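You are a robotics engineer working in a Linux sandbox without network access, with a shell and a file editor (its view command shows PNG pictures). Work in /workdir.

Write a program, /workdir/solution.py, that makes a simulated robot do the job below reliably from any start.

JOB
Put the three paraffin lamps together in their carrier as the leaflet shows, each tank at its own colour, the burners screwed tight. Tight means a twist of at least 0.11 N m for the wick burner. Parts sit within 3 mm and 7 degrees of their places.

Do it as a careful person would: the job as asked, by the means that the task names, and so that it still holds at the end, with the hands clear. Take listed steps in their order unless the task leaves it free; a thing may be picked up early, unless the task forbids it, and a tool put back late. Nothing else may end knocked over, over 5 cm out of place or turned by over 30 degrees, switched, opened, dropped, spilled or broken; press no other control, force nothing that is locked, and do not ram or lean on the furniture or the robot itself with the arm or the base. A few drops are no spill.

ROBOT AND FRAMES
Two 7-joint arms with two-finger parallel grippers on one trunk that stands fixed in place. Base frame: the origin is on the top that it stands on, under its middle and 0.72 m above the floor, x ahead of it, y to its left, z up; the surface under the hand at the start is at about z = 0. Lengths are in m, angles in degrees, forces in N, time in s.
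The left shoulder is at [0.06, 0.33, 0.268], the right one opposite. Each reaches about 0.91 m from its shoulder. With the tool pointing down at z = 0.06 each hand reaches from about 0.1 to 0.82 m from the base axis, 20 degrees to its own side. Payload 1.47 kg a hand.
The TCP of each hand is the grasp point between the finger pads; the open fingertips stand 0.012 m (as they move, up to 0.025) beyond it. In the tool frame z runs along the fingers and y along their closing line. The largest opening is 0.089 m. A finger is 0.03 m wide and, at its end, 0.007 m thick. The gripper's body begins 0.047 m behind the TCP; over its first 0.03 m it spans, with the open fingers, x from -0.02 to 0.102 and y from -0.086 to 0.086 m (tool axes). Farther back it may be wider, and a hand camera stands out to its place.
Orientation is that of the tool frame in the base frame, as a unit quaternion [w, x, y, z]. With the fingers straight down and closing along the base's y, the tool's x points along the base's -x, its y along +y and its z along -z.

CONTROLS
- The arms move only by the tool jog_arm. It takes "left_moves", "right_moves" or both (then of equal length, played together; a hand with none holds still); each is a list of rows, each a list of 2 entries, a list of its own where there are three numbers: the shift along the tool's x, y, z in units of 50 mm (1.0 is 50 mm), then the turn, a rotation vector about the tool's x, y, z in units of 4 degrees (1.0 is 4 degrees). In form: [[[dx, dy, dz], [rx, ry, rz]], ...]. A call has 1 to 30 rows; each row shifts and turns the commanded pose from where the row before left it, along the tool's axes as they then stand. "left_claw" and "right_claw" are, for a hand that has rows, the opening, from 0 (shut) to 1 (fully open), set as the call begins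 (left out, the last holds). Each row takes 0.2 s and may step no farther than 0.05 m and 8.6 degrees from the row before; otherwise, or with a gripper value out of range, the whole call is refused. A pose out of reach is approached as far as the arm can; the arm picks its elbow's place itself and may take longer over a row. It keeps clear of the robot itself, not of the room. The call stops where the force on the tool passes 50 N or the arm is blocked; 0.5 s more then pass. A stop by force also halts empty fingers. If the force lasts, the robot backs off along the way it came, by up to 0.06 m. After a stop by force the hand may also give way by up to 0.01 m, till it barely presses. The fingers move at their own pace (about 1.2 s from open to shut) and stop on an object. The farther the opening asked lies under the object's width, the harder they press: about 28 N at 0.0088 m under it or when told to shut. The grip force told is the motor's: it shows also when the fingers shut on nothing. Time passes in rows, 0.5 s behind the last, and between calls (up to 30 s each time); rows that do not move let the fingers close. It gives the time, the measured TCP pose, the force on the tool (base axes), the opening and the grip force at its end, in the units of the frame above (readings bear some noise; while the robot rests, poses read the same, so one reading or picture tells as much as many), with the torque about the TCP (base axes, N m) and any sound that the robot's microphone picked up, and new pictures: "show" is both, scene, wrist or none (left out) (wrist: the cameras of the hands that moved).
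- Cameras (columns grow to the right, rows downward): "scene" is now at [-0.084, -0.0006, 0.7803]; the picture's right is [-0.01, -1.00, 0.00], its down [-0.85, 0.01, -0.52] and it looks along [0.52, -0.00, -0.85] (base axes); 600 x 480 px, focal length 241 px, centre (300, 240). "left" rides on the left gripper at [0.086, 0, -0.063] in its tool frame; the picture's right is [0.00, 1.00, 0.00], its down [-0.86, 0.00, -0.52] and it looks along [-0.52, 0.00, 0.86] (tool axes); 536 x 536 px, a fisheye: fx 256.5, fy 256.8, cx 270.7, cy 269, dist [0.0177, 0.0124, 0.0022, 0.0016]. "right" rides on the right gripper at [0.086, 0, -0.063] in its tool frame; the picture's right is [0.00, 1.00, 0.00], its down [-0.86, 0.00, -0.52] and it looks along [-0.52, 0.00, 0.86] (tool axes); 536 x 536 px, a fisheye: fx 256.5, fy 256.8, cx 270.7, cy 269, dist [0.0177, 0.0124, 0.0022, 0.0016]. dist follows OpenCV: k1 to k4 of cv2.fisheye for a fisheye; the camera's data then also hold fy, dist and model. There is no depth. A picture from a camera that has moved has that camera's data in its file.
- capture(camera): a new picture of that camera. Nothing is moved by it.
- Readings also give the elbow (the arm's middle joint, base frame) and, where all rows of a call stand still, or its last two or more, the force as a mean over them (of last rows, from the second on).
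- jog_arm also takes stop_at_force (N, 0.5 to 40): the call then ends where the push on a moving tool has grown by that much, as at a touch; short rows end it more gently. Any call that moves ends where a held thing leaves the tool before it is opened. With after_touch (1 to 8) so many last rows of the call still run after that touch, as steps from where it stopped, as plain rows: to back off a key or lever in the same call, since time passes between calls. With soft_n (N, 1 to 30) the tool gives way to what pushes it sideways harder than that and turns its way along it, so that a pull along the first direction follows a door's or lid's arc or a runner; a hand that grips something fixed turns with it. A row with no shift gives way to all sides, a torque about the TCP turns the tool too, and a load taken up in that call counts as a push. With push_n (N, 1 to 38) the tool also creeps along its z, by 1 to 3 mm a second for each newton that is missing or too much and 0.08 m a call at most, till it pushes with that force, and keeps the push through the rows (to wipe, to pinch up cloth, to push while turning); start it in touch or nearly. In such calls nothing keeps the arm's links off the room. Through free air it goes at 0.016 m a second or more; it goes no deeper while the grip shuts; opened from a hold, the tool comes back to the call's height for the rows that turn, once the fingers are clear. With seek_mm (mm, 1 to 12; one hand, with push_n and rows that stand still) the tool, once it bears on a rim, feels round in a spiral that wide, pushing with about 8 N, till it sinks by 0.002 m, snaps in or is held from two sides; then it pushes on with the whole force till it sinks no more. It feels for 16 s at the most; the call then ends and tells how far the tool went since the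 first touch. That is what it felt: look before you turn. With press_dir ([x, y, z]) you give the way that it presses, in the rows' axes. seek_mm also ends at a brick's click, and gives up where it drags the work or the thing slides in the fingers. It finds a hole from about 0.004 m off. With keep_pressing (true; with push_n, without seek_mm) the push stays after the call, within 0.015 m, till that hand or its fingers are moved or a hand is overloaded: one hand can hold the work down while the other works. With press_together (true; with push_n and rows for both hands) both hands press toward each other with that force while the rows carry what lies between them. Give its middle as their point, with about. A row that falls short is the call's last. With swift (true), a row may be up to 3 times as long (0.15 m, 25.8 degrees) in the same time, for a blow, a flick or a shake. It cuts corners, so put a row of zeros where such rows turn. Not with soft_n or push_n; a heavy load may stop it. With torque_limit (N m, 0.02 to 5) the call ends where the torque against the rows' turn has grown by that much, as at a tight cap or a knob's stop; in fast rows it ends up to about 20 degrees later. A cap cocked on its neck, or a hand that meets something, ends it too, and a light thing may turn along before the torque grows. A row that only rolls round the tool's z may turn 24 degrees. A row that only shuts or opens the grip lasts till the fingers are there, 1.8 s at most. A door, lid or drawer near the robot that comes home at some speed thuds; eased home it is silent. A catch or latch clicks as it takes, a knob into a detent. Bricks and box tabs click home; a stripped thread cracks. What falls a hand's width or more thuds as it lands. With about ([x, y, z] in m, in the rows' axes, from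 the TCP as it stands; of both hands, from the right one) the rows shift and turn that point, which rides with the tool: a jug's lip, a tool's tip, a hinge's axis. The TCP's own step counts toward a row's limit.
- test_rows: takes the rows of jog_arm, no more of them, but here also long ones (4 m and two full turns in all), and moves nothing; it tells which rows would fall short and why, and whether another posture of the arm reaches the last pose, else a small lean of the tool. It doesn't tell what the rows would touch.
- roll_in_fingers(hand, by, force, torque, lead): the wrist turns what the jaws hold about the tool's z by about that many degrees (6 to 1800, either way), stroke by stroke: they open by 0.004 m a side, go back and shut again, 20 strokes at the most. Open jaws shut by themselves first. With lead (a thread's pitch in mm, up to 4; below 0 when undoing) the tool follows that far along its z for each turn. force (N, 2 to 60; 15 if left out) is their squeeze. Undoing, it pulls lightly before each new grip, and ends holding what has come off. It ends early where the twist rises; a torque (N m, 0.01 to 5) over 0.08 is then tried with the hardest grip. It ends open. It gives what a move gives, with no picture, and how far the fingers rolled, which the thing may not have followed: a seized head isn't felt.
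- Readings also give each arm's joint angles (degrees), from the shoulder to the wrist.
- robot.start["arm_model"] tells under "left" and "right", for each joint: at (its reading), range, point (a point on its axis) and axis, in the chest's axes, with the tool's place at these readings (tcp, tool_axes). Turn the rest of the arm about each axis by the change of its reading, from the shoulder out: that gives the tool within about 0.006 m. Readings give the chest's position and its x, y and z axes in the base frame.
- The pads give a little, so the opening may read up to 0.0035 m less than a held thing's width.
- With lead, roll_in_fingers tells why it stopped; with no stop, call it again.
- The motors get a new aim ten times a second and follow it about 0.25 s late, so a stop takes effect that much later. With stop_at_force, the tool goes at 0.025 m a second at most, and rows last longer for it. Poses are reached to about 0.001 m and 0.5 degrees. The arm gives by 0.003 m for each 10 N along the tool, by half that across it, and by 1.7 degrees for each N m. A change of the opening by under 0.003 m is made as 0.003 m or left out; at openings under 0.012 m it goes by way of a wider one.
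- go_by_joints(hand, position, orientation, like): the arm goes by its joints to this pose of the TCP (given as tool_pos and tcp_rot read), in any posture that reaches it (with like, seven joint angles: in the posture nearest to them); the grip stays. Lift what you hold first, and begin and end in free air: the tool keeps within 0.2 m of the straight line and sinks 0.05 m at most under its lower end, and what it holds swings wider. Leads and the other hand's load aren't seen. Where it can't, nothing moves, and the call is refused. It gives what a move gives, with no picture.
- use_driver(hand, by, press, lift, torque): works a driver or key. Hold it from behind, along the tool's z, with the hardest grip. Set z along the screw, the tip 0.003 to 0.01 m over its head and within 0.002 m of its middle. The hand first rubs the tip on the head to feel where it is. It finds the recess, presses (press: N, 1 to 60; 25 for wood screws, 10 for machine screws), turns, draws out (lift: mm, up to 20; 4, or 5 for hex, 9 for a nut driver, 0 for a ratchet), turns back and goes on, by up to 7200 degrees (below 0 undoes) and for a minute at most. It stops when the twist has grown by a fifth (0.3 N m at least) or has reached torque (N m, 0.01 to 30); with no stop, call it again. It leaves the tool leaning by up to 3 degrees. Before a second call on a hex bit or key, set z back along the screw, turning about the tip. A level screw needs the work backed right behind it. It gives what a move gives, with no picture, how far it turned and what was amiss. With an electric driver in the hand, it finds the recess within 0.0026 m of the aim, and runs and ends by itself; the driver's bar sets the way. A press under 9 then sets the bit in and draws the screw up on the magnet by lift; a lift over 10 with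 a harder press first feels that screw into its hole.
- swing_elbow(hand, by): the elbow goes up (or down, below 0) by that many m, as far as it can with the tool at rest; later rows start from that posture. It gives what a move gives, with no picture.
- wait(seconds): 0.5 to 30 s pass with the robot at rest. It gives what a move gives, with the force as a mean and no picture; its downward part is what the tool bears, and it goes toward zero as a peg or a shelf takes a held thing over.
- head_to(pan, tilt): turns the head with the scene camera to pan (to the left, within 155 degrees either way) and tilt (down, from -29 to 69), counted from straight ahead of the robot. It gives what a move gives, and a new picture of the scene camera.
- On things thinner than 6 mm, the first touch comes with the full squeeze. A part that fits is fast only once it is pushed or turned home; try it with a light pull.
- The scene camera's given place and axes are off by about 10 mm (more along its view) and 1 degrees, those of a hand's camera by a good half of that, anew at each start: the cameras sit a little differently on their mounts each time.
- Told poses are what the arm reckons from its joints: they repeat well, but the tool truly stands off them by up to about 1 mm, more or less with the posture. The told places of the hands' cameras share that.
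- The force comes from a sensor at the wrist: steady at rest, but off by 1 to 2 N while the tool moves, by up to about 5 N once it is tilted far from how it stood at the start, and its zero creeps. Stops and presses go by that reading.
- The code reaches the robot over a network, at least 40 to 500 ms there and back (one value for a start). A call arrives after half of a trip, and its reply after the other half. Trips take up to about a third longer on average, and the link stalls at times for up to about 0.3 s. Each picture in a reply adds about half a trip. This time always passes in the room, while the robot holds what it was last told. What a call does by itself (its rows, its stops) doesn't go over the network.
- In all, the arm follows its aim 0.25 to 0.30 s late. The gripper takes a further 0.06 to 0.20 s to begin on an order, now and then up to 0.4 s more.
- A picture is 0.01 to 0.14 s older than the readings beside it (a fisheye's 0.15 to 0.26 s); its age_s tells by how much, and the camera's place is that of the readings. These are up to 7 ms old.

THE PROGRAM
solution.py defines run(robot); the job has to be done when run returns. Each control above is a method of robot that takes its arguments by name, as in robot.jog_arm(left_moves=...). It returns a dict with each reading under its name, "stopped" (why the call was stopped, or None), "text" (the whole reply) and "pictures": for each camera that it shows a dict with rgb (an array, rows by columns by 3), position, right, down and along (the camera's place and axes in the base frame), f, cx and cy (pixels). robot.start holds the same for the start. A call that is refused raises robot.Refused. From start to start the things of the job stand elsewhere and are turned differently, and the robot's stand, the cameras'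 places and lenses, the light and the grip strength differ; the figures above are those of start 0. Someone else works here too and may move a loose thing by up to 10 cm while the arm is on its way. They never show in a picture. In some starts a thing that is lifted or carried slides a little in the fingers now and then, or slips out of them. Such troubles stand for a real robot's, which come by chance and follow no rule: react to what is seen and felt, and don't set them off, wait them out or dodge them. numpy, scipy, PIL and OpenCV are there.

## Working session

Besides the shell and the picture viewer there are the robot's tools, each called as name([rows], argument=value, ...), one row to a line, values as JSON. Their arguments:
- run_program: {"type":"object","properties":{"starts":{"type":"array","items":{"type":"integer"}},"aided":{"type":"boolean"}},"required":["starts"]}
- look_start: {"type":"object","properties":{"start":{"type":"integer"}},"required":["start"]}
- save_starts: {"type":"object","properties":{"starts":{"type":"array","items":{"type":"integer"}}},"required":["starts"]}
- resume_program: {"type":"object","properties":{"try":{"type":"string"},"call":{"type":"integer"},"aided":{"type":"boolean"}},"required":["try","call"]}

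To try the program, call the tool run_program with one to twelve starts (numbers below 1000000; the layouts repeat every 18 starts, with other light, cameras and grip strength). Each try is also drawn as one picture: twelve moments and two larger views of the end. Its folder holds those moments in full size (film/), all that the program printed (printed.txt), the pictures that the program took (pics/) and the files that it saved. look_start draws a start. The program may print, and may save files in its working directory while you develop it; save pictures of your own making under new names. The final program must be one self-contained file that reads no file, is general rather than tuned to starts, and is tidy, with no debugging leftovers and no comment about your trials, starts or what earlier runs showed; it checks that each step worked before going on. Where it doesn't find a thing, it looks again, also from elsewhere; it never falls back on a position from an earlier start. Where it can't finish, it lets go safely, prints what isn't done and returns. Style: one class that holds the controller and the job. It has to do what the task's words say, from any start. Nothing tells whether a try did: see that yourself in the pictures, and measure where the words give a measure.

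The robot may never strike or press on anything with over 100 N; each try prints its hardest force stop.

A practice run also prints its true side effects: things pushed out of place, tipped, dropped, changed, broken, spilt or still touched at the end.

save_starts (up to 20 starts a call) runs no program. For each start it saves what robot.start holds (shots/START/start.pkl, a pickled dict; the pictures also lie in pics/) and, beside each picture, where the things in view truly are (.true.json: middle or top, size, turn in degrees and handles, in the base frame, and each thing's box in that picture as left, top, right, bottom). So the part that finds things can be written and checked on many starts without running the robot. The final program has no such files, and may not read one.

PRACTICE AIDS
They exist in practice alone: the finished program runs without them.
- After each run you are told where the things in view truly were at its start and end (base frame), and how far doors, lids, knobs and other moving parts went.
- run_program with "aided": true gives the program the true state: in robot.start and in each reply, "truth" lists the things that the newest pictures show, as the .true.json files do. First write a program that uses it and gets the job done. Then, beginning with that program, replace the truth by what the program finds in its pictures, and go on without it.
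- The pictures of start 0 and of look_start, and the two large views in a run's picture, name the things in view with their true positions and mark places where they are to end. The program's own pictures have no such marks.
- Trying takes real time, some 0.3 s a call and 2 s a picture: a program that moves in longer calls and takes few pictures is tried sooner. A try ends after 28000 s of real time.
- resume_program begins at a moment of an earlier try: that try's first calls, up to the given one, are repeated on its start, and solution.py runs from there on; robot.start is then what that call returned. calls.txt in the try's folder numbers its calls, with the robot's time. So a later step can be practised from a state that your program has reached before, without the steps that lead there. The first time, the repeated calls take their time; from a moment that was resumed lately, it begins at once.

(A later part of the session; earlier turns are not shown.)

run_program(starts=[36,37,38,39,40,43,44,47,49,50,51,52], aided=true)

```text
start 36: the program ran to its end; ended at 927 s after 468 calls; force stops 0; side effects: none; picture: runs/013_start36/film.png
truly, at the start (base frame, m): lamp carrier middle [0.26, 0.015, 0.026], turned -90.0 degrees; red lamp tank middle [0.314, 0.414, 0.031], turned -92.0 degrees; flame dome middle [0.192, -0.513, 0.013], turned -21.0 degrees; glass chimney middle [0.58, -0.29, 0.048], turned 160.0 degrees; reflector middle [0.211, -0.387, 0.055], turned -90.0 degrees; green lamp tank middle [0.462, 0.446, 0.028], turned -31.0 degrees; flame dome middle [0.433, -0.49, 0.013], turned 162.0 degrees; glass chimney middle [0.3, -0.303, 0.056], turned -90.0 degrees; reflector middle [0.299, -0.387, 0.055], turned -90.0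 degrees; blue lamp tank middle [0.182, 0.399, 0.031], turned 72.0 degrees; flame dome middle [0.311, -0.483, 0.013], turned 126.0 degrees; glass chimney middle [0.388, -0.303, 0.056], turned -90.0 degrees; reflector middle [0.387, -0.387, 0.055], turned -90.0 degrees; wick burner middle [0.221, 0.318, 0.041], turned -92.0 degrees; wick burner middle [0.305, 0.252, 0.019], turned 115.0 degrees; wick burner middle [0.403, 0.367, 0.024], turned 145.0 degrees
truly, at the end (base frame, m): lamp carrier middle [0.26, 0.015, 0.026], turned -90.0 degrees; red lamp tank middle [0.261, 0.111, 0.037], turned -89.0 degrees; flame dome middle [0.192, -0.513, 0.013], turned -21.0 degrees; glass chimney middle [0.58, -0.29, 0.048], turned 160.0 degrees; reflector middle [0.211, -0.387, 0.055], turned -90.0 degrees; green lamp tank middle [0.262, 0.016, 0.037], turned -90.0 degrees; flame dome middle [0.433, -0.49, 0.013], turned 162.0 degrees; glass chimney middle [0.3, -0.303, 0.056], turned -90.0 degrees; reflector middle [0.299, -0.387, 0.055], turned -90.0 degrees; blue lamp tank middle [0.265, 0.017, 0.083], turned -89.0 degrees; flame dome middle [0.311, -0.483, 0.013], turned 126.0 degrees; glass chimney middle [0.388, -0.303, 0.056], turned -90.0 degrees; reflector middle [0.387, -0.387, 0.055], turned -90.0 degrees; wick burner middle [0.257, -0.083, 0.03], turned 133.0 degrees; wick burner middle [0.251, -0.06, 0.038], turned 18.0 degrees; wick burner middle [0.256, 0.111, 0.063], turned -162.0 degrees
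Giving up: a burner can't be put in
Not done: burner of the green lamp, burner of the blue lamp, dome of the red lamp, dome of the green lamp, dome of the blue lamp, reflector of the red lamp, reflector of the green lamp, reflector of the blue lamp, chimney of the red lamp, chimney of the green lamp, chimney of the blue lamp
real 4585 sim 926.7 calls 468 rim 64 tank 7; rim 133 burner 16; rim 137 burner 16; rim 141 burner 16; rim 145 burner 16; rim 149 burner 16; rim 153 burner 17; rim 157 burner 17; rim 161 burner 17; rim 167 burner 18; rim 171 burner 18; rim 175 burner 17; rim 179 burner 17; rim 183 burner 17; rim 187 burner 16; rim 191 burner 16; rim 195 burner 18; NOPLAN 227 burner; rim 242 burner 35; rim 246 burner 31; rim 250 burner 31; rim 254 burner 31; rim 258 burner 31; rim 262 burner 31; rim 266 burner 31; rim 270 burner 31; rim 276 burner 31; rim 280 burner 31; rim 284 burner 31; rim 288 burner 31; rim 292 burner 31; rim 296 burner 31; rim 300 burner 31; rim 304 burner 31; NOPLAN 331 burner; rim 361 burner 41; rim 365 burner 41; rim 369 burner 41; rim 373 burner 41; rim 377 burner 41; rim 381 burner 41; rim 385 burner 41; rim 389 burner 41; rim 395 burner 42; rim 399 burner 42; rim 403 burner 42; rim 407 burner 42; rim 411 bur

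start 37: the program ran to its end; ended at 955 s after 381 calls; force stops 0; side effects: none; picture: runs/013_start37/film.png
truly, at the start (base frame, m): lamp carrier middle [0.31, -0.035, 0.026], turned -90.0 degrees; red lamp tank middle [0.491, 0.471, 0.023], turned -101.0 degrees; flame dome middle [0.599, -0.293, 0.013], turned 150.0 degrees; glass chimney middle [0.426, -0.341, 0.056], turned 165.0 degrees; reflector middle [0.261, -0.437, 0.055], turned -90.0 degrees; green lamp tank middle [0.488, 0.362, 0.029], turned 29.0 degrees; flame dome middle [0.162, -0.457, 0.013], turned 163.0 degrees; glass chimney middle [0.35, -0.353, 0.056], turned -90.0 degrees; reflector middle [0.349, -0.437, 0.055], turned -90.0 degrees; blue lamp tank middle [0.24, 0.33, 0.031], turned -28.0 degrees; flame dome middle [0.173, -0.355, 0.013], turned 162.0 degrees; glass chimney middle [0.27, -0.568, 0.048], turned 150.0 degrees; reflector middle [0.437, -0.437, 0.055], turned -90.0 degrees; wick burner middle [0.262, 0.243, 0.041], turned -90.0 degrees; wick burner middle [0.341, 0.293, 0.024], turned 66.0 degrees; wick burner middle [0.491, 0.232, 0.019], turned -129.0 degrees
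truly, at the end (base frame, m): lamp carrier middle [0.31, -0.035, 0.026], turned -90.0 degrees; red lamp tank middle [0.312, 0.061, 0.037], turned -90.0 degrees; flame dome middle [0.306, -0.035, 0.084], turned -170.0 degrees; glass chimney middle [0.308, 0.061, 0.119], turned -135.0 degrees; reflector middle [0.34, -0.132, 0.082], turned -91.0 degrees; green lamp tank middle [0.311, -0.036, 0.037], turned -91.0 degrees; flame dome middle [0.306, -0.131, 0.084], turned -128.0 degrees; glass chimney middle [0.307, -0.036, 0.119], turned -31.0 degrees; reflector middle [0.341, -0.036, 0.082], turned -91.0 degrees; blue lamp tank middle [0.311, -0.131, 0.037], turned -91.0 degrees; flame dome middle [0.308, 0.061, 0.084], turned -140.0 degrees; glass chimney middle [0.306, -0.131, 0.119], turned -129.0 degrees; reflector middle [0.342, 0.061, 0.082], turned -90.0 degrees; wick burner middle [0.305, -0.131, 0.063], turned -124.0 degrees; wick burner middle [0.306, -0.035, 0.063], turned -31.0 degrees; wick burner middle [0.307, 0.062, 0.063], turned -80.0 degrees
The three lamps are put together.
real 4514 sim 955.2 calls 381 rim 346 chimney 19; rim 368 chimney 19; rim 372 chimney 18

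start 38: the program ran to its end; ended at 286 s after 122 calls; force stops 0; side effects: none; picture: runs/013_start38/film.png
truly, at the start (base frame, m): lamp carrier middle [0.31, 0.065, 0.026], turned -90.0 degrees; red lamp tank middle [0.413, 0.548, 0.023], turned -132.0 degrees; flame dome middle [0.244, -0.414, 0.013], turned -11.0 degrees; glass chimney middle [0.442, -0.263, 0.056], turned -33.0 degrees; reflector middle [0.261, -0.337, 0.055], turned -90.0 degrees; green lamp tank middle [0.599, 0.485, 0.023], turned -67.0 degrees; flame dome middle [0.326, -0.126, 0.013], turned -41.0 degrees; glass chimney middle [0.35, -0.253, 0.056], turned -90.0 degrees; reflector middle [0.349, -0.337, 0.055], turned -90.0 degrees; blue lamp tank middle [0.288, 0.487, 0.031], turned 176.0 degrees; flame dome middle [0.4, 0.014, 0.013], turned 66.0 degrees; glass chimney middle [0.178, -0.327, 0.048], turned 64.0 degrees; reflector middle [0.437, -0.337, 0.055], turned -90.0 degrees; wick burner middle [0.262, 0.343, 0.041], turned -90.0 degrees; wick burner middle [0.389, 0.4, 0.024], turned 141.0 degrees; wick burner middle [0.505, 0.386, 0.016], turned 75.0 degrees
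truly, at the end (base frame, m): lamp carrier middle [0.31, 0.065, 0.026], turned -90.0 degrees; red lamp tank middle [0.311, 0.161, 0.037], turned -90.0 degrees; flame dome middle [0.244, -0.414, 0.013], turned -11.0 degrees; glass chimney middle [0.442, -0.263, 0.056], turned -33.0 degrees; reflector middle [0.261, -0.337, 0.055], turned -90.0 degrees; green lamp tank middle [0.311, 0.065, 0.037], turned -90.0 degrees; flame dome middle [0.326, -0.126, 0.013], turned -41.0 degrees; glass chimney middle [0.35, -0.253, 0.056], turned -90.0 degrees; reflector middle [0.349, -0.337, 0.055], turned -90.0 degrees; blue lamp tank middle [0.356, 0.242, 0.03], turned -103.0 degrees; flame dome middle [0.4, 0.014, 0.013], turned 66.0 degrees; glass chimney middle [0.178, -0.327, 0.048], turned 64.0 degrees; reflector middle [0.437, -0.337, 0.055], turned -90.0 degrees; wick burner middle [0.262, 0.343, 0.041], turned -90.0 degrees; wick burner middle [0.391, 0.403, 0.024], turned 124.0 degrees; wick burner middle [0.505, 0.386, 0.016], turned 75.0 degrees
Giving up: a tank can't be put in
Not done: tank of the blue lamp, burner of the red lamp, burner of the green lamp, burner of the blue lamp, dome of the red lamp, dome of the green lamp, dome of the blue lamp, reflector of the red lamp, reflector of the green lamp, reflector of the blue lamp, chimney of the red lamp, chimney of the green lamp, chimney of the blue lamp
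real 1359 sim 285.8 calls 122 STOPPED 57 go_by_joints stopped (left hand): the held thing left the tool; the commanded pose ; NOROUTE 57 left; SEARCH 59 {'blue tank': 1}; -> 88 {}; NOPLAN 88 blue tank; NOPLAN 120 blue tank; NOPLAN 120 blue tank; NOPLAN 120 blue tank; NOPLAN 120 blue tank; NOPLAN 120 blue tank; NOPLAN 120 blue tank; NOPLAN 120 blue tank; NOPLAN 120 blue tank; NOPLAN 120 blue tank; NOPLAN 120 blue tank

start 39: the program ran to its end; ended at 988 s after 399 calls; force stops 0; side effects: dining curtains redge was changed; picture: runs/013_start39/film.png
truly, at the start (base frame, m): lamp carrier middle [0.26, 0.115, 0.026], turned -90.0 degrees; red lamp tank middle [0.322, 0.581, 0.027], turned -26.0 degrees; flame dome middle [0.349, 0.038, 0.013], turned 172.0 degrees; glass chimney middle [0.056, -0.22, 0.048], turned 139.0 degrees; reflector middle [0.211, -0.287, 0.055], turned -90.0 degrees; green lamp tank middle [0.449, 0.572, 0.029], turned 43.0 degrees; flame dome middle [0.465, -0.335, 0.013], turned 154.0 degrees; glass chimney middle [0.3, -0.203, 0.056], turned -90.0 degrees; reflector middle [0.299, -0.287, 0.055], turned -90.0 degrees; blue lamp tank middle [0.206, 0.567, 0.029], turned 103.0 degrees; flame dome middle [0.344, -0.068, 0.013], turned 166.0 degrees; glass chimney middle [0.455, -0.403, 0.048], turned 34.0 degrees; reflector middle [0.387, -0.287, 0.055], turned -90.0 degrees; wick burner middle [0.234, 0.4, 0.041], turned -89.0 degrees; wick burner middle [0.322, 0.401, 0.041], turned -89.0 degrees; wick burner middle [0.492, 0.401, 0.016], turned 54.0 degrees
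truly, at the end (base frame, m): lamp carrier middle [0.258, 0.115, 0.026], turned -89.0 degrees; red lamp tank middle [0.259, 0.212, 0.037], turned -88.0 degrees; flame dome middle [0.253, 0.212, 0.084], turned 175.0 degrees; glass chimney middle [0.056, -0.22, 0.048], turned 139.0 degrees; reflector middle [0.286, 0.117, 0.083], turned -89.0 degrees; green lamp tank middle [0.259, 0.116, 0.037], turned -88.0 degrees; flame dome middle [0.255, 0.019, 0.084], turned -145.0 degrees; glass chimney middle [0.297, -0.203, 0.056], turned -91.0 degrees; reflector middle [0.295, -0.286, 0.055], turned -93.0 degrees; blue lamp tank middle [0.261, 0.019, 0.037], turned -88.0 degrees; flame dome middle [0.253, 0.116, 0.084], turned -174.0 degrees; glass chimney middle [0.455, -0.403, 0.048], turned 34.0 degrees; reflector middle [0.285, 0.213, 0.083], turned -88.0 degrees; wick burner middle [0.255, 0.019, 0.063], turned -126.0 degrees; wick burner middle [0.254, 0.115, 0.063], turned 74.0 degrees; wick burner middle [0.254, 0.211, 0.063], turned 32.0 degrees
truly, parts that move: left curtain slides from 0 (shut) to 566 (open) mm: 480.9 at the start, 480.9 to 480.9 on the way, 480.9 at the end
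Giving up: a reflector can't be found
Not done: reflector of the blue lamp, chimney of the red lamp, chimney of the green lamp, chimney of the blue lamp
real 4332 sim 988.3 calls 399 rim 97 tank 9; rim 101 tank 8; rim 105 tank 9; rim 140 burner 24; rim 144 burner 23; rim 148 burner 24; STOPPED 261 jog_arm stopped in row 3 (right hand): the held thing left the tool; the comma; SEARCH 262 {'reflector': 1}; STOPPED 289 go_by_joints stopped (right hand): the arm was blocked (forearm on something outsid; NOROUTE 289 right; -> 322 {'reflector': 1}; SEARCH 344 {'reflector': 1}; STOPPED 362 go_by_joints stopped (right hand): the arm was blocked (forearm on something outsid; NOROUTE 362 right; STOPPED 363 go_by_joints stopped (right hand): the arm was blocked (forearm on something outsid; NOROUTE 363 right; -> 396 {'reflector': 1}

start 40: the program ran to its end; ended at 1014 s after 588 calls; force stops 0; side effects: none; picture: runs/013_start40/film.png
truly, at the start (base frame, m): lamp carrier middle [0.26, 0.015, 0.026], turned -90.0 degrees; red lamp tank middle [0.325, 0.41, 0.031], turned -92.0 degrees; flame dome middle [0.195, -0.538, 0.013], turned -89.0 degrees; glass chimney middle [0.212, -0.303, 0.056], turned -90.0 degrees; reflector middle [0.211, -0.387, 0.055], turned -90.0 degrees; green lamp tank middle [0.45, 0.398, 0.031], turned 17.0 degrees; flame dome middle [0.569, -0.3, 0.013], turned 16.0 degrees; glass chimney middle [0.3, -0.303, 0.056], turned -90.0 degrees; reflector middle [0.299, -0.387, 0.055], turned -90.0 degrees; blue lamp tank middle [0.246, 0.418, 0.031], turned -168.0 degrees; flame dome middle [0.359, -0.075, 0.013], turned -20.0 degrees; glass chimney middle [0.499, -0.481, 0.048], turned 0.0 degrees; reflector middle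 [0.387, -0.387, 0.055], turned -90.0 degrees; wick burner middle [0.233, 0.314, 0.041], turned -92.0 degrees; wick burner middle [0.321, 0.311, 0.041], turned -92.0 degrees; wick burner middle [0.348, 0.224, 0.016], turned 109.0 degrees
truly, at the end (base frame, m): lamp carrier middle [0.26, 0.015, 0.026], turned -90.0 degrees; red lamp tank middle [0.261, 0.111, 0.037], turned -90.0 degrees; flame dome middle [0.195, -0.538, 0.013], turned -89.0 degrees; glass chimney middle [0.212, -0.303, 0.056], turned -90.0 degrees; reflector middle [0.211, -0.387, 0.055], turned -90.0 degrees; green lamp tank middle [0.261, 0.014, 0.037], turned -90.0 degrees; flame dome middle [0.569, -0.3, 0.013], turned 16.0 degrees; glass chimney middle [0.3, -0.303, 0.056], turned -90.0 degrees; reflector middle [0.299, -0.387, 0.055], turned -90.0 degrees; blue lamp tank middle [-0.015, -0.174, 0.027], turned 12.0 degrees; flame dome middle [0.359, -0.075, 0.013], turned -20.0 degrees; glass chimney middle [0.499, -0.481, 0.048], turned 0.0 degrees; reflector middle [0.387, -0.387, 0.055], turned -90.0 degrees; wick burner middle [0.013, -0.162, 0.027], turned 103.0 degrees; wick burner middle [0.266, -0.079, 0.03], turned 8.0 degrees; wick burner middle [0.343, 0.233, 0.016], turned 113.0 degrees
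truly, parts that move: left curtain slides from 0 (shut) to 566 (open) mm: 480.9 at the start, 480.9 to 480.9 on the way, 480.9 at the end
Giving up: a burner can't be put in
Not done: burner of the red lamp, burner of the green lamp, burner of the blue lamp, dome of the red lamp, dome of the green lamp, dome of the blue lamp, reflector of the red lamp, reflector of the green lamp, reflector of the blue lamp, chimney of the red lamp, chimney of the green lamp, chimney of the blue lamp
real 5161 sim 1014.2 calls 588 rim 127 burner 20; rim 131 burner 18; rim 135 burner 16; rim 139 burner 16; rim 143 burner 16; rim 147 burner 17; rim 151 burner 17; rim 155 burner 18; rim 161 burner 16; rim 165 burner 18; rim 169 burner 17; rim 173 burner 17; rim 177 burner 17; rim 181 burner 18; rim 185 burner 18; rim 189 burner 19; rim 196 burner 37; NOT TIGHT 213; NOPLAN 220 burner; rim 232 burner 23; rim 236 burner 23; rim 240 burner 23; rim 244 burner 23; rim 248 burner 23; rim 252 burner 23; rim 256 burner 23; rim 260 burner 23; rim 266 burner 23; rim 270 burner 23; rim 274 burner 23; rim 278 burner 23; rim 282 burner 23; rim 286 burner 23; rim 290 burner 22; rim 294 burner 23; rim 316 burner 23; rim 320 burner 23; rim 324 burner 23; rim 328 burner 23; rim 332 burner 23; rim 336 burner 23; rim 340 burner 22; rim 344 burner 23; rim 350 burner 23; rim 354 burner 23; rim 358 burner 22; rim 362 burner 23; rim 366 bur

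start 43: the program ran to its end; ended at 483 s after 134 calls; force stops 0; side effects: none; picture: runs/013_start43/film.png
truly, at the start (base frame, m): lamp carrier middle [0.31, -0.085, 0.026], turned -90.0 degrees; red lamp tank middle [0.387, 0.425, 0.023], turned -20.0 degrees; flame dome middle [0.357, -0.582, 0.013], turned 3.0 degrees; glass chimney middle [0.147, -0.593, 0.048], turned 3.0 degrees; reflector middle [0.261, -0.487, 0.055], turned -90.0 degrees; green lamp tank middle [0.492, 0.35, 0.029], turned 144.0 degrees; flame dome middle [0.437, -0.4, 0.021], turned -130.0 degrees; glass chimney middle [0.35, -0.403, 0.056], turned -90.0 degrees; reflector middle [0.349, -0.487, 0.055], turned -90.0 degrees; blue lamp tank middle [0.284, 0.336, 0.031], turned -170.0 degrees; flame dome middle [0.395, -0.285, 0.013], turned 83.0 degrees; glass chimney middle [0.628, -0.537, 0.048], turned 27.0 degrees; reflector middle [0.437, -0.487, 0.055], turned -90.0 degrees; wick burner middle [0.262, 0.193, 0.041], turned -90.0 degrees; wick burner middle [0.35, 0.193, 0.041], turned -90.0 degrees; wick burner middle [0.507, 0.138, 0.016], turned -32.0 degrees
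truly, at the end (base frame, m): lamp carrier middle [0.31, -0.085, 0.026], turned -90.0 degrees; red lamp tank middle [0.311, 0.011, 0.037], turned -90.0 degrees; flame dome middle [0.357, -0.582, 0.013], turned 3.0 degrees; glass chimney middle [0.147, -0.593, 0.048], turned 3.0 degrees; reflector middle [0.261, -0.487, 0.055], turned -90.0 degrees; green lamp tank middle [0.311, -0.085, 0.037], turned -89.0 degrees; flame dome middle [0.437, -0.4, 0.021], turned -130.0 degrees; glass chimney middle [0.35, -0.403, 0.056], turned -90.0 degrees; reflector middle [0.349, -0.487, 0.055], turned -90.0 degrees; blue lamp tank middle [0.31, -0.18, 0.037], turned -90.0 degrees; flame dome middle [0.395, -0.285, 0.013], turned 83.0 degrees; glass chimney middle [0.628, -0.537, 0.048], turned 27.0 degrees; reflector middle [0.437, -0.487, 0.055], turned -90.0 degrees; wick burner middle [0.306, -0.085, 0.063], turned -104.0 degrees; wick burner middle [0.305, -0.18, 0.063], turned -127.0 degrees; wick burner middle [0.507, 0.138, 0.016], turned -32.0 degrees
Giving up: a burner can't be put in
Not done: burner of the red lamp, dome of the red lamp, dome of the green lamp, dome of the blue lamp, reflector of the red lamp, reflector of the green lamp, reflector of the blue lamp, chimney of the red lamp, chimney of the green lamp, chimney of the blue lamp
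real 2328 sim 483.2 calls 134 NOPLAN 132 burner; NOPLAN 132 burner; NOPLAN 132 burner; NOPLAN 132 burner; NOPLAN 132 burner; NOPLAN 132 burner; NOPLAN 132 burner; NOPLAN 132 burner; NOPLAN 132 burner; NOPLAN 132 burner; NOPLAN 132 burner; NOPLAN 132 burner

start 44: the program ran to its end; ended at 687 s after 253 calls; force stops 0; side effects: none; picture: runs/013_start44/film.png
truly, at the start (base frame, m): lamp carrier middle [0.26, -0.035, 0.026], turned -90.0 degrees; red lamp tank middle [0.301, 0.343, 0.031], turned -90.0 degrees; flame dome middle [0.2, -0.548, 0.013], turned -79.0 degrees; glass chimney middle [0.532, -0.401, 0.048], turned 100.0 degrees; reflector middle [0.211, -0.437, 0.055], turned -90.0 degrees; green lamp tank middle [0.452, 0.343, 0.027], turned -108.0 degrees; flame dome middle [0.338, -0.284, 0.021], turned 57.0 degrees; glass chimney middle [0.3, -0.353, 0.056], turned -90.0 degrees; reflector middle [0.299, -0.437, 0.055], turned -90.0 degrees; blue lamp tank middle [0.209, 0.39, 0.031], turned 92.0 degrees; flame dome middle [0.134, -0.459, 0.013], turned 67.0 degrees; glass chimney middle [0.53, -0.327, 0.048], turned 112.0 degrees; reflector middle [0.387, -0.437, 0.055], turned -90.0 degrees; wick burner middle [0.184, 0.293, 0.024], turned 33.0 degrees; wick burner middle [0.329, 0.133, 0.016], turned -170.0 degrees; wick burner middle [0.388, 0.243, 0.041], turned -90.0 degrees
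truly, at the end (base frame, m): lamp carrier middle [0.26, -0.035, 0.026], turned -90.0 degrees; red lamp tank middle [0.261, 0.06, 0.037], turned -90.0 degrees; flame dome middle [0.2, -0.548, 0.013], turned -79.0 degrees; glass chimney middle [0.532, -0.401, 0.048], turned 100.0 degrees; reflector middle [0.211, -0.437, 0.055], turned -90.0 degrees; green lamp tank middle [0.261, -0.035, 0.037], turned -88.0 degrees; flame dome middle [0.338, -0.284, 0.021], turned 57.0 degrees; glass chimney middle [0.3, -0.353, 0.056], turned -90.0 degrees; reflector middle [0.299, -0.437, 0.055], turned -90.0 degrees; blue lamp tank middle [0.261, -0.131, 0.037], turned -88.0 degrees; flame dome middle [0.134, -0.459, 0.013], turned 67.0 degrees; glass chimney middle [0.53, -0.327, 0.048], turned 112.0 degrees; reflector middle [0.387, -0.437, 0.055], turned -90.0 degrees; wick burner middle [0.184, 0.293, 0.024], turned 33.0 degrees; wick burner middle [0.256, -0.035, 0.063], turned 14.0 degrees; wick burner middle [0.256, -0.131, 0.063], turned -147.0 degrees
Giving up: a burner can't be put in
Not done: burner of the red lamp, dome of the red lamp, dome of the green lamp, dome of the blue lamp, reflector of the red lamp, reflector of the green lamp, reflector of the blue lamp, chimney of the red lamp, chimney of the green lamp, chimney of the blue lamp
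real 2857 sim 686.7 calls 253 MISSED 153 burner; MISSED 163 burner; MISSED 173 burner; MISSED 183 burner; MISSED 193 burner; MISSED 203 burner; MISSED 212 burner; MISSED 222 burner; MISSED 232 burner; MISSED 241 burner; MISSED 251 burner

start 47: the program ran to its end; ended at 923 s after 329 calls; force stops 0; side effects: none; picture: runs/013_start47/film.png
truly, at the start (base frame, m): lamp carrier middle [0.315, -0.037, 0.026], turned -90.0 degrees; red lamp tank middle [0.355, 0.441, 0.027], turned -47.0 degrees; flame dome middle [0.453, -0.516, 0.013], turned -34.0 degrees; glass chimney middle [0.556, -0.396, 0.048], turned -73.0 degrees; reflector middle [0.261, -0.437, 0.055], turned -90.0 degrees; green lamp tank middle [0.579, 0.273, 0.023], turned -155.0 degrees; flame dome middle [0.414, -0.313, 0.021], turned 50.0 degrees; glass chimney middle [0.35, -0.353, 0.056], turned -90.0 degrees; reflector middle [0.349, -0.437, 0.055], turned -90.0 degrees; blue lamp tank middle [0.223, 0.422, 0.031], turned 158.0 degrees; flame dome middle [0.374, -0.572, 0.013], turned 164.0 degrees; glass chimney middle [0.523, -0.529, 0.048], turned 98.0 degrees; reflector middle [0.437, -0.437, 0.055], turned -90.0 degrees; wick burner middle [0.24, 0.264, 0.041], turned -93.0 degrees; wick burner middle [0.328, 0.26, 0.041], turned -93.0 degrees; wick burner middle [0.384, 0.313, 0.024], turned 127.0 degrees
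truly, at the end (base frame, m): lamp carrier middle [0.315, -0.037, 0.026], turned -90.0 degrees; red lamp tank middle [0.317, 0.058, 0.037], turned -90.0 degrees; flame dome middle [0.311, -0.036, 0.084], turned 45.0 degrees; glass chimney middle [0.311, -0.037, 0.119], turned -14.0 degrees; reflector middle [0.343, 0.058, 0.083], turned -90.0 degrees; green lamp tank middle [0.316, -0.037, 0.037], turned -90.0 degrees; flame dome middle [0.312, 0.059, 0.084], turned 88.0 degrees; glass chimney middle [0.312, 0.059, 0.119], turned -30.0 degrees; reflector middle [0.343, -0.038, 0.083], turned -90.0 degrees; blue lamp tank middle [0.316, -0.134, 0.037], turned -90.0 degrees; flame dome middle [0.31, -0.134, 0.084], turned -118.0 degrees; glass chimney middle [0.311, -0.134, 0.119], turned 158.0 degrees; reflector middle [0.342, -0.133, 0.083], turned -90.0 degrees; wick burner middle [0.311, -0.037, 0.063], turned -134.0 degrees; wick burner middle [0.31, -0.134, 0.063], turned -131.0 degrees; wick burner middle [0.311, 0.058, 0.063], turned 28.0 degrees
The three lamps are put together.
real 4315 sim 923.2 calls 329 STOPPED 151 jog_arm stopped in row 3 (left hand): the held thing left the tool; the comman; SEARCH 155 {'burner': 1}; -> 159 {}

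start 49: the program ran to its end; ended at 912 s after 395 calls; force stops 0; side effects: none; picture: runs/013_start49/film.png
truly, at the start (base frame, m): lamp carrier middle [0.26, 0.115, 0.026], turned -90.0 degrees; red lamp tank middle [0.299, 0.513, 0.031], turned -92.0 degrees; flame dome middle [0.44, -0.145, 0.017], turned 89.0 degrees; glass chimney middle [0.334, -0.38, 0.048], turned 125.0 degrees; reflector middle [0.211, -0.287, 0.055], turned -90.0 degrees; green lamp tank middle [0.413, 0.485, 0.031], turned 100.0 degrees; flame dome middle [0.266, -0.103, 0.017], turned -160.0 degrees; glass chimney middle [0.3, -0.203, 0.056], turned -90.0 degrees; reflector middle [0.299, -0.287, 0.055], turned -90.0 degrees; blue lamp tank middle [0.159, 0.555, 0.029], turned 157.0 degrees; flame dome middle [0.35, -0.073, 0.013], turned 175.0 degrees; glass chimney middle [0.537, -0.214, 0.02], turned -87.0 degrees; reflector middle [0.387, -0.287, 0.055], turned -90.0 degrees; wick burner middle [0.207, 0.415, 0.041], turned -92.0 degrees; wick burner middle [0.276, 0.361, 0.019], turned 169.0 degrees; wick burner middle [0.432, 0.369, 0.019], turned -83.0 degrees
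truly, at the end (base frame, m): lamp carrier middle [0.26, 0.115, 0.026], turned -90.0 degrees; red lamp tank middle [0.261, 0.21, 0.037], turned -90.0 degrees; flame dome middle [0.256, 0.018, 0.084], turned -128.0 degrees; glass chimney middle [0.255, 0.115, 0.119], turned -154.0 degrees; reflector middle [0.289, 0.018, 0.083], turned -90.0 degrees; green lamp tank middle [0.261, 0.115, 0.037], turned -89.0 degrees; flame dome middle [0.256, 0.21, 0.084], turned -149.0 degrees; glass chimney middle [0.256, 0.21, 0.119], turned -35.0 degrees; reflector middle [0.291, 0.116, 0.082], turned -89.0 degrees; blue lamp tank middle [0.262, 0.018, 0.037], turned -90.0 degrees; flame dome middle [0.255, 0.115, 0.084], turned -166.0 degrees; glass chimney middle [0.256, 0.018, 0.119], turned -175.0 degrees; reflector middle [0.288, 0.21, 0.083], turned 90.0 degrees; wick burner middle [0.256, 0.018, 0.063], turned -132.0 degrees; wick burner middle [0.256, 0.115, 0.063], turned 59.0 degrees; wick burner middle [0.256, 0.21, 0.063], turned 18.0 degrees
The three lamps are put together.
real 4232 sim 912.4 calls 395 SEARCH 351 {'chimney': 1}; -> 357 {}; rim 386 chimney 18

start 50: the program ran to its end; ended at 928 s after 378 calls; force stops 0; side effects: none; picture: runs/013_start50/film.png
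truly, at the start (base frame, m): lamp carrier middle [0.31, -0.035, 0.026], turned -90.0 degrees; red lamp tank middle [0.358, 0.468, 0.023], turned 131.0 degrees; flame dome middle [0.571, -0.363, 0.013], turned -124.0 degrees; glass chimney middle [0.599, -0.529, 0.048], turned 37.0 degrees; reflector middle [0.261, -0.437, 0.055], turned -90.0 degrees; green lamp tank middle [0.49, 0.416, 0.027], turned 71.0 degrees; flame dome middle [0.184, -0.386, 0.013], turned -76.0 degrees; glass chimney middle [0.35, -0.353, 0.056], turned -90.0 degrees; reflector middle [0.349, -0.437, 0.055], turned -90.0 degrees; blue lamp tank middle [0.237, 0.336, 0.031], turned -84.0 degrees; flame dome middle [0.371, -0.556, 0.013], turned 122.0 degrees; glass chimney middle [0.525, -0.449, 0.048], turned 126.0 degrees; reflector middle [0.437, -0.437, 0.055], turned -90.0 degrees; wick burner middle [0.262, 0.243, 0.041], turned -90.0 degrees; wick burner middle [0.378, 0.293, 0.024], turned 161.0 degrees; wick burner middle [0.492, 0.201, 0.016], turned -49.0 degrees
truly, at the end (base frame, m): lamp carrier middle [0.31, -0.035, 0.026], turned -90.0 degrees; red lamp tank middle [0.311, 0.06, 0.037], turned -90.0 degrees; flame dome middle [0.304, 0.061, 0.084], turned -86.0 degrees; glass chimney middle [0.599, -0.529, 0.048], turned 37.0 degrees; reflector middle [0.256, -0.435, 0.055], turned -91.0 degrees; green lamp tank middle [0.311, -0.036, 0.037], turned -91.0 degrees; flame dome middle [0.305, -0.131, 0.084], turned -15.0 degrees; glass chimney middle [0.345, -0.353, 0.056], turned -91.0 degrees; reflector middle [0.337, -0.036, 0.083], turned -90.0 degrees; blue lamp tank middle [0.311, -0.131, 0.037], turned -89.0 degrees; flame dome middle [0.305, -0.035, 0.084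], turned -161.0 degrees; glass chimney middle [0.525, -0.449, 0.048], turned 126.0 degrees; reflector middle [0.34, 0.06, 0.082], turned -90.0 degrees; wick burner middle [0.306, -0.131, 0.063], turned -108.0 degrees; wick burner middle [0.306, -0.035, 0.063], turned 37.0 degrees; wick burner middle [0.305, 0.06, 0.063], turned -97.0 degrees
Giving up: a reflector can't be found
Not done: reflector of the blue lamp, chimney of the red lamp, chimney of the green lamp, chimney of the blue lamp
real 4100 sim 928.2 calls 378 SEARCH 166 {'dome': 1}; -> 170 {}; SEARCH 277 {'reflector': 1}; -> 328 {'reflector': 1}; SEARCH 328 {'reflector': 1}; -> 375 {'reflector': 1}

start 51: the program ran to its end; ended at 1121 s after 464 calls; force stops 1, the hardest at 50 N; side effects: none; picture: runs/013_start51/film.png
truly, at the start (base frame, m): lamp carrier middle [0.26, -0.185, 0.026], turned -90.0 degrees; red lamp tank middle [0.27, 0.241, 0.031], turned 51.0 degrees; flame dome middle [0.363, -0.431, 0.021], turned -110.0 degrees; glass chimney middle [0.463, -0.708, 0.048], turned -15.0 degrees; reflector middle [0.211, -0.587, 0.055], turned -90.0 degrees; green lamp tank middle [0.517, 0.169, 0.023], turned -168.0 degrees; flame dome middle [0.398, -0.706, 0.013], turned 37.0 degrees; glass chimney middle [0.3, -0.503, 0.056], turned -90.0 degrees; reflector middle [0.299, -0.587, 0.055], turned -90.0 degrees; blue lamp tank middle [0.075, 0.178, 0.023], turned -8.0 degrees; flame dome middle [0.141, -0.586, 0.013], turned 58.0 degrees; glass chimney middle [0.194, -0.674, 0.048], turned -70.0 degrees; reflector middle [0.387, -0.587, 0.055], turned -90.0 degrees; wick burner middle [0.212, 0.093, 0.041], turned -90.0 degrees; wick burner middle [0.3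, 0.093, 0.041], turned -90.0 degrees; wick burner middle [0.346, 0.139, 0.024], turned -176.0 degrees
truly, at the end (base frame, m): lamp carrier middle [0.26, -0.185, 0.026], turned -90.0 degrees; red lamp tank middle [0.261, -0.089, 0.037], turned -89.0 degrees; flame dome middle [0.256, -0.089, 0.084], turned -48.0 degrees; glass chimney middle [0.463, -0.708, 0.048], turned -15.0 degrees; reflector middle [0.287, -0.088, 0.083], turned 91.0 degrees; green lamp tank middle [0.261, -0.184, 0.037], turned -90.0 degrees; flame dome middle [0.255, -0.184, 0.084], turned 119.0 degrees; glass chimney middle [0.291, -0.504, 0.056], turned -90.0 degrees; reflector middle [0.288, -0.184, 0.083], turned -90.0 degrees; blue lamp tank middle [0.261, -0.281, 0.037], turned -89.0 degrees; flame dome middle [0.255, -0.28, 0.084], turned 160.0 degrees; glass chimney middle [0.194, -0.674, 0.048], turned -70.0 degrees; reflector middle [0.377, -0.591, 0.055], turned -90.0 degrees; wick burner middle [0.256, -0.281, 0.063], turned -87.0 degrees; wick burner middle [0.255, -0.184, 0.063], turned -124.0 degrees; wick burner middle [0.256, -0.089, 0.063], turned 72.0 degrees
Giving up: a reflector can't be found
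Not done: reflector of the blue lamp, chimney of the red lamp, chimney of the green lamp, chimney of the blue lamp
real 4572 sim 1121.0 calls 464 STOPPED 99 jog_arm stopped in row 3 (left hand): the force on the tool passed its limit a; SEARCH 111 {'red tank': 1}; -> 116 {}; confirm 116 red tank False; MISSED 251 dome; SEARCH 276 {'dome': 1}; -> 281 {}; rim 342 reflector 15; rim 346 reflector 14; SEARCH 358 {'reflector': 1}; REFUSED 408 go_by_joints; REFUSED 409 go_by_joints; REFUSED 410 go_by_joints; NOROUTE 410 left; -> 413 {'reflector': 1}; SEARCH 413 {'reflector': 1}; REFUSED 456 go_by_joints; REFUSED 457 go_by_joints; REFUSED 458 go_by_joints; NOROUTE 458 left; -> 461 {'reflector': 1}

start 52: the program ran to its end; ended at 954 s after 442 calls; force stops 0; side effects: none; picture: runs/013_start52/film.png
truly, at the start (base frame, m): lamp carrier middle [0.31, 0.015, 0.026], turned -90.0 degrees; red lamp tank middle [0.311, 0.404, 0.031], turned -26.0 degrees; flame dome middle [0.512, -0.374, 0.013], turned -125.0 degrees; glass chimney middle [0.353, -0.233, 0.056], turned -34.0 degrees; reflector middle [0.257, -0.394, 0.055], turned -88.0 degrees; green lamp tank middle [0.457, 0.468, 0.028], turned 130.0 degrees; flame dome middle [0.406, -0.097, 0.013], turned 106.0 degrees; glass chimney middle [0.343, -0.306, 0.056], turned -88.0 degrees; reflector middle [0.345, -0.39, 0.055], turned -88.0 degrees; blue lamp tank middle [0.3, 0.519, 0.023], turned -7.0 degrees; flame dome middle [0.318, -0.42, 0.021], turned 102.0 degrees; glass chimney middle [0.586, -0.367, 0.048], turned -19.0 degrees; reflector middle [0.433, -0.387, 0.055], turned -88.0 degrees; wick burner middle [0.244, 0.342, 0.024], turned -65.0 degrees; wick burner middle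 [0.35, 0.293, 0.041], turned -90.0 degrees; wick burner middle [0.523, 0.346, 0.016], turned -67.0 degrees
truly, at the end (base frame, m): lamp carrier middle [0.31, 0.015, 0.026], turned -90.0 degrees; red lamp tank middle [0.315, 0.106, 0.045], turned 178.0 degrees; flame dome middle [0.512, -0.374, 0.013], turned -125.0 degrees; glass chimney middle [0.353, -0.233, 0.056], turned -34.0 degrees; reflector middle [0.257, -0.394, 0.055], turned -88.0 degrees; green lamp tank middle [0.311, 0.015, 0.037], turned -89.0 degrees; flame dome middle [0.406, -0.097, 0.013], turned 106.0 degrees; glass chimney middle [0.343, -0.306, 0.056], turned -88.0 degrees; reflector middle [0.345, -0.39, 0.055], turned -88.0 degrees; blue lamp tank middle [0.311, -0.081, 0.037], turned -88.0 degrees; flame dome middle [0.318, -0.42, 0.021], turned 102.0 degrees; glass chimney middle [0.586, -0.367, 0.048], turned -19.0 degrees; reflector middle [0.433, -0.387, 0.055], turned -88.0 degrees; wick burner middle [0.306, 0.015, 0.063], turned 173.0 degrees; wick burner middle [0.306, -0.081, 0.063], turned -145.0 degrees; wick burner middle [0.304, 0.111, 0.073], turned -122.0 degrees
Giving up: a burner can't be put in
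Not done: burner of the red lamp, dome of the red lamp, dome of the green lamp, dome of the blue lamp, reflector of the red lamp, reflector of the green lamp, reflector of the blue lamp, chimney of the red lamp, chimney of the green lamp, chimney of the blue lamp
real 4756 sim 953.8 calls 442 rim 161 burner 18; rim 165 burner 19; rim 169 burner 19; rim 173 burner 18; rim 177 burner 18; rim 181 burner 18; rim 185 burner 18; rim 189 burner 19; rim 195 burner 19; rim 199 burner 18; rim 203 burner 19; rim 207 burner 19; rim 211 burner 19; rim 215 burner 19; rim 219 burner 18; rim 223 burner 19; rim 230 burner 39; rim 248 burner 16; rim 252 burner 16; rim 256 burner 15; rim 260 burner 17; rim 264 burner 17; rim 268 burner 17; rim 272 burner 15; rim 276 burner 19; rim 282 burner 17; rim 286 burner 18; rim 290 burner 17; rim 294 burner 18; rim 298 burner 18; rim 302 burner 18; rim 306 burner 17; rim 310 burner 19; rim 318 burner 38; rim 336 burner 18; rim 340 burner 19; rim 344 burner 18; rim 348 burner 18; rim 352 burner 18; rim 356 burner 18; rim 360 burner 18; rim 364 burner 18; rim 370 burner 18; rim 374 burner 18; rim 378 burner 18; rim 382 burner 18; rim 386 burner 18; rim 390
```

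```bash
cd /workdir; ls runs/013_start36; grep -v '^  [0-9]' runs/013_start36/log.txt | head -90 | cut -c1-260
```

```text
calls.txt
film
film.png
log.txt
pics
printed.txt
snaps.pkl
solution.py
SURVEY {} ['[-1.2 -0.0 7.7]<0.4 0.1 0.4>', '[0.7 -1.8 -8.4]<0.1 0.3 -0.2>']
    room [260.4 14.3 0.0]<-0.0 -0.0 -0.2> 0
    carrier [260.4 14.3 0.0]<-0.0 -0.0 -0.2> 0
    leaflet [396.0 24.9 0.1]<0.1 0.2 -0.6> 0
    rack [309.6 314.4 -0.0]<0.1 0.0 -2.7> 0.6
    rail [301.9 -387.9 -0.0]<-0.0 0.0 0.2> 0.65
    reflector [213.9 -388.2 8.0]<-0.0 0.0 0.2> 0
    reflector [301.9 -387.9 8.0]<-0.0 0.0 0.2> 0
    reflector [389.9 -387.6 8.0]<-0.0 0.0 0.2> 0
    red tank [309.5 414.1 7.5]<0.0 0.0 -2.6> 0.88
    green tank [456.6 441.4 5.4]<5.1 7.2 59.7> 0.82
    blue tank [187.6 396.9 6.5]<-0.0 -0.0 161.9> 0.81
    burner [376.9 371.2 10.3]<87.7 -8.2 146.4> 0.75
    burner [292.6 276.8 10.3]<72.9 -45.8 97.0> 0.65
    burner [222.5 322.4 11.3]<4.3 -5.1 80.6> 0.64
    dome [193.8 -514.0 1.4]<0.0 -0.0 0.0> 0.82
    dome [434.6 -489.5 1.4]<0.0 0.0 0.0> 0.77
    dome [312.7 -483.2 0.6]<0.0 -0.0 0.0> 0.77
    chimney [300.6 -303.5 8.7]<0.0 0.0 -0.0> 0.81
    chimney [389.0 -303.0 9.6]<0.0 -0.0 -0.0> 0.74
    chimney [582.5 -289.1 3.3]<0.0 -0.0 0.0> 0.52
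INSTALL blue tank 93.6
PLAN blue tank [0.188 0.397 0.029] tilt 0 ('left', 'pitch', -20, 'cost 10.5', True, False) cpu 0.3
IDENT blue tank 0.60 true-est [-0.7 0.3 -0.1] tilt 0/0.0 yaw 72/72.0
PLAN blue tank [0.188 0.397 0.03 ] tilt 0 ('left', 'pitch', -20, 'cost 9.9', True, False) cpu 0.3
GRASP True 0.0648 [-0.1 0.0 0.4]<-0.0 0.1 -0.0> true-est [0.4 0.8 -0.0] tilt 0/0.1 yaw 72/71.5
BASE carrier True [-0.2 -0.0 0.0]<0.0 0.0 -0.0> like 0.49 true-est [-0.2 0.7 -0.0] tilt 0/0.0 yaw -90/-90.2
HELD blue tank prior: true-est [-0.1 -0.1 0.3] tilt 0/0.2 yaw -90/-90.2 | moved [0.1 0.2 0.3] foot [0.1 0.2 0.3] like 0.50 | reading-view [0.2 0.0 0.1]<0.0 -0.2 0.1>
LOWER blue tank gap 6.5 off [0.2 0.6] true-est [0.2 0.2 0.5] tilt 4/0.2 yaw -90/-90.2
** rim 64 tank 7
BASE carrier True [-0.4 -0.1 0.0]<0.0 0.0 -0.1> like 0.47 true-est [0.1 0.8 -0.0] tilt 0/0.0 yaw -90/-90.4
HELD blue tank prior: true-est [-0.8 0.4 -1.4] tilt 4/0.0 yaw -90/-90.2 | moved [-0.3 0.1 -1.1] foot [-0.3 0.1 -1.1] like 0.33 | reading-view [-0.0 0.2 -0.3]<-0.1 -0.1 -0.1>
LOWER blue tank gap -0.2 off [0.1 -1.0] true-est [-0.1 0.8 0.2] tilt 0/0.2 yaw -90/-90.2
CONFIRM blue blue tank True [0.2 -0.1 0.0]<0.0 0.1 0.1> like 0.52 true-est [-0.1 0.8 -0.0] tilt 0/0.0 yaw -90/-90.4
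INSTALL green tank 147.2
PLAN green tank [0.46  0.441 0.027] tilt 8 ('left', 'pitch', 0, 'cost 3.8', True, True) cpu 0.0
IDENT green tank 0.61 true-est [-0.4 0.0 -0.1] tilt 10/10.5 yaw -31/-30.3
PLAN green tank [0.46  0.441 0.028] tilt 10 ('left', 'pitch', 0, 'cost 2.9', True, True) cpu 0.1
GRASP True 0.054 [0.2 0.0 -0.3]<0.0 -0.2 0.0> true-est [0.3 -0.1 0.0] tilt 10/10.2 yaw -31/-30.3
BASE carrier True [-0.0 -0.2 0.0]<0.0 0.0 0.1> like 0.66 true-est [0.2 1.0 -0.0] tilt 0/0.0 yaw -90/-90.3
HELD green tank prior: true-est [-0.7 -0.0 5.8] tilt 1/0.3 yaw -90/-90.4 | moved [0.4 0.2 5.2] foot [0.4 0.2 5.2] like 0.50 | reading-view [-0.2 -0.3 0.1]<0.1 -0.0 -0.1>
LOWER green tank gap 0.8 off [0.5 -0.5] true-est [-1.0 0.4 -0.8] tilt 0/0.6 yaw -90/-90.0
CONFIRM green green tank True [0.2 -0.5 0.0]<-0.0 -0.1 -0.0> like 0.57 true-est [-0.6 0.0 -0.0] tilt 0/0.0 yaw -90/-90.3
INSTALL red tank 178.7
PLAN red tank [0.31  0.414 0.029] tilt 0 ('left', 'pitch', 0, 'cost 5.8', True, True) cpu 0.2
IDENT red tank 0.64 true-est [-0.9 -0.1 0.4] tilt 0/0.0 yaw -92/-92.5
PLAN red tank [0.31  0.414 0.03 ] tilt 0 ('left', 'pitch', 0, 'cost 5.5', True, True) cpu 0.3
GRASP True 0.0644 [0.2 0.0 0.2]<0.0 -0.2 0.0> true-est [-0.1 -0.7 -0.4] tilt 0/0.0 yaw -92/-92.3
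BASE carrier True [-0.1 -0.0 0.0]<0.0 0.0 -0.1> like 0.65 true-est [0.2 1.1 -0.0] tilt 0/0.0 yaw -90/-90.4
HELD red tank prior: true-est [0.5 -0.1 -0.3] tilt 0/0.2 yaw -90/-90.3 | moved [-0.1 -0.1 -0.9] foot [-0.1 -0.1 -0.9] like 0.41 | reading-view [0.3 -0.2 0.2]<-0.0 0.0 0.0>
LOWER red tank gap 0.3 off [0.3 -0.6] true-est [-0.5 0.6 -0.3] tilt 0/0.3 yaw -90/-90.3
CONFIRM red red tank True [0.6 0.3 0.0]<0.0 0.0 -0.1> like 0.35 true-est [-0.2 0.1 -0.0] tilt 0/0.0 yaw -90/-90.4
INSTALL blue burner 212.5
PLAN burner [0.222 0.318 0.051] tilt 6 ('left', 'pitch', -10, 'cost 9.1', True, False) cpu 0.4
IDENT burner 0.61 true-est [-1.0 0.5 -0.2] tilt 0/0.0 yaw -92/-90.0
PLAN burner [0.222 0.317 0.051] tilt 0 ('left', 'pitch', -10, 'cost 8.7', True, False) cpu 0.5
GRASP True 0.0429 [-0.1 0.0 0.0]<-0.0 -0.0 0.0> true-est [-0.9 -0.2 0.4] tilt 0/0.0 yaw -92/-89.9
BASE blue tank True [-0.0 0.4 0.0]<0.0 0.0 -0.1> like 0.51 true-est [-0.2 -0.2 -0.0] tilt 0/0.1 yaw -90/-90.3
HELD burner prior: true-est [0.5 -0.3 -0.3] tilt 0/0.2 yaw -112/-110.1 | moved [-0.1 0.1 0.0] foot [-0.0 0.1 0.0] like 0.39 | reading-view [0.3 -0.1 0.0]<0.1 -0.1 -0.0>
LOWER burner gap 4.7 off [0.5 0.2] true-est [-0.3 0.4 0.3] tilt 0/0.2 yaw -113/-110.3
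INSTALL blue burner 242.8
PLAN burner [ 0.255 -0.081  0.078] tilt 0 ('left', 'pitch', 0, 'cost 2.4', True, True) cpu 0.1
IDENT burner 0.33 true-est [-1.4 0.6 -1.7] tilt 0/6.2 yaw -113/-99.9
PLAN burner [ 0.255 -0.081  0.08 ] tilt 6 ('left', 'pitch', 0, 'cost 2.3', True, True) cpu 0.1
GRASP True 0.0429 [0.0 0.0 0.1]<-0.0 -0.1 -0.0> true-est [-0.8 0.3 1.6] tilt 0/6.2 yaw -113/-99.9
BASE blue tank True [-0.1 -2.3 0.0]<0.0 0.0 -0.1> like 0.15 true-est [-4.1 4.1 40.0] tilt 5/0.1 yaw -81/-90.4
HELD burner prior: true-est [-1.7 0.0 2.0] tilt 5/0.3 yaw -103/-90.3 | moved [0.1 0.0 1.3] foot [0.1 0.0 1.3] like 0.22 | reading-view [-0.2 -0.0 -0.1]<0.0 -0.1 0.0>
LOWER burner gap 16.3 off [0.0 -0.5] true-est [-1.9 0.5 -0.3] tilt 7/0.3 yaw -103/-90.4
** rim 133 burner 16
BASE blue tank True [0.0 -0.2 0.0]<0.0 0.0 0.0> like 0.13 true-est [-5.1 1.3 36.0] tilt 7/0.1 yaw -83/-90.4
HELD burner prior: true-est [-1.8 0.6 0.7] tilt 7/0.2 yaw -103/-90.3 | moved [-0.0 0.0 -0.1] foot [-0.0 0.0 -0.1] like 0.20 | reading-view [0.0 0.1 0.1]<0.0 -0.1 0.0>
LOWER burner gap 16.2 off [0.0 -0.2] true-est [-1.9 0.4 -0.2] tilt 8/0.2 yaw -102/-90.4
** rim 137 burner 16
BASE blue tank True [0.1 -0.1 0.0]<0.0 0.0 0.1> like 0.13 true-est [-5.1 1.4 37.0] tilt 8/0.1 yaw -83/-90.3
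HELD burner prior: true-est [-1.9 0.7 0.1] tilt 8/0.2 yaw -102/-90.3 | moved [-0.0 0.0 -0.1] foot [-0.0 0.0 -0.1] like 0.18 | reading-view [0.2 -0.1 0.1]<0.0 -0.1 0.1>
LOWER burner gap 16.3 off [0.1 -0.0] true-est [-2.0 0.7 -0.3] tilt 8/0.3 yaw -102/-90.4
** rim 141 burner 16
BASE blue tank True [-0.2 -0.4 0.0]<0.0 0.0 0.1> like 0.03 true-est [-4.9 1.8 36.0] tilt 8/0.1 yaw -83/-90.2
HELD burner prior: true-est [-1.6 -0.2 -0.2] tilt 8/0.2 yaw -102/-90.4 | moved [-0.0 0.0 -0.2] foot [-0.0 0.0 -0.2] like 0.18 | reading-view [0.2 -0.1 0.1]<0.1 -0.0 0.0>
LOWER burner gap 16.4 off [0.6 -0.6] true-est [-2.1 1.0 -0.4] tilt 8/0.3 yaw -102/-90.4
** rim 145 burner 16
BASE blue tank True [0.2 -0.2 0.0]<0.0 0.0 0.0> like 0.13 true-est [-7.1 2.0 36.0] tilt 8/0.1 yaw -83/-90.2
HELD burner prior: true-est [-2.0 0.3 0.7] tilt 8/0.3 yaw -102/-90.4 | moved [-0.0 0.0 -0.3] foot [-0.0 0.0 -0.3] like 0.17 | reading-view [-0.2 0.2 -0.0]<0.1 -0.1 0.0>
LOWER burner gap 16.3 off [-0.5 -0.8] true-est [-1.8 0.8 -0.3] tilt 8/0.3 yaw -102/-90.4
** rim 149 burner 16
BASE blue tank True [0.1 0.6 -0.0]<0.0 0.0 0.1> like 0.14 true-est [-6.2 2.4 36.0] tilt 8/0.1 yaw -82/-90.1
HELD burner prior: true-est [-2.0 -0.1 1.0] tilt 8/0.2 yaw -102/-90.3 | moved [-0.0 0.0 -0.4] foot [-0.0 0.0 -0.4] like 0.16 | reading-view [-0.2 0.1 -0.1]<0.0 -0.0 0.1>
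LOWER burner gap 17.1 off [-0.0 0.2] true-est [-1.7 1.1 -1.1] tilt 8/0.2 yaw -102/-90.4
** rim 153 burner 17
BASE blue tank True [-0.0 -0.7 0.0]<0.0 0.0 0.1> like 0.05 true-est [-6.2 1.1 36.0] tilt 8/0.1 yaw -82/-90.0
```

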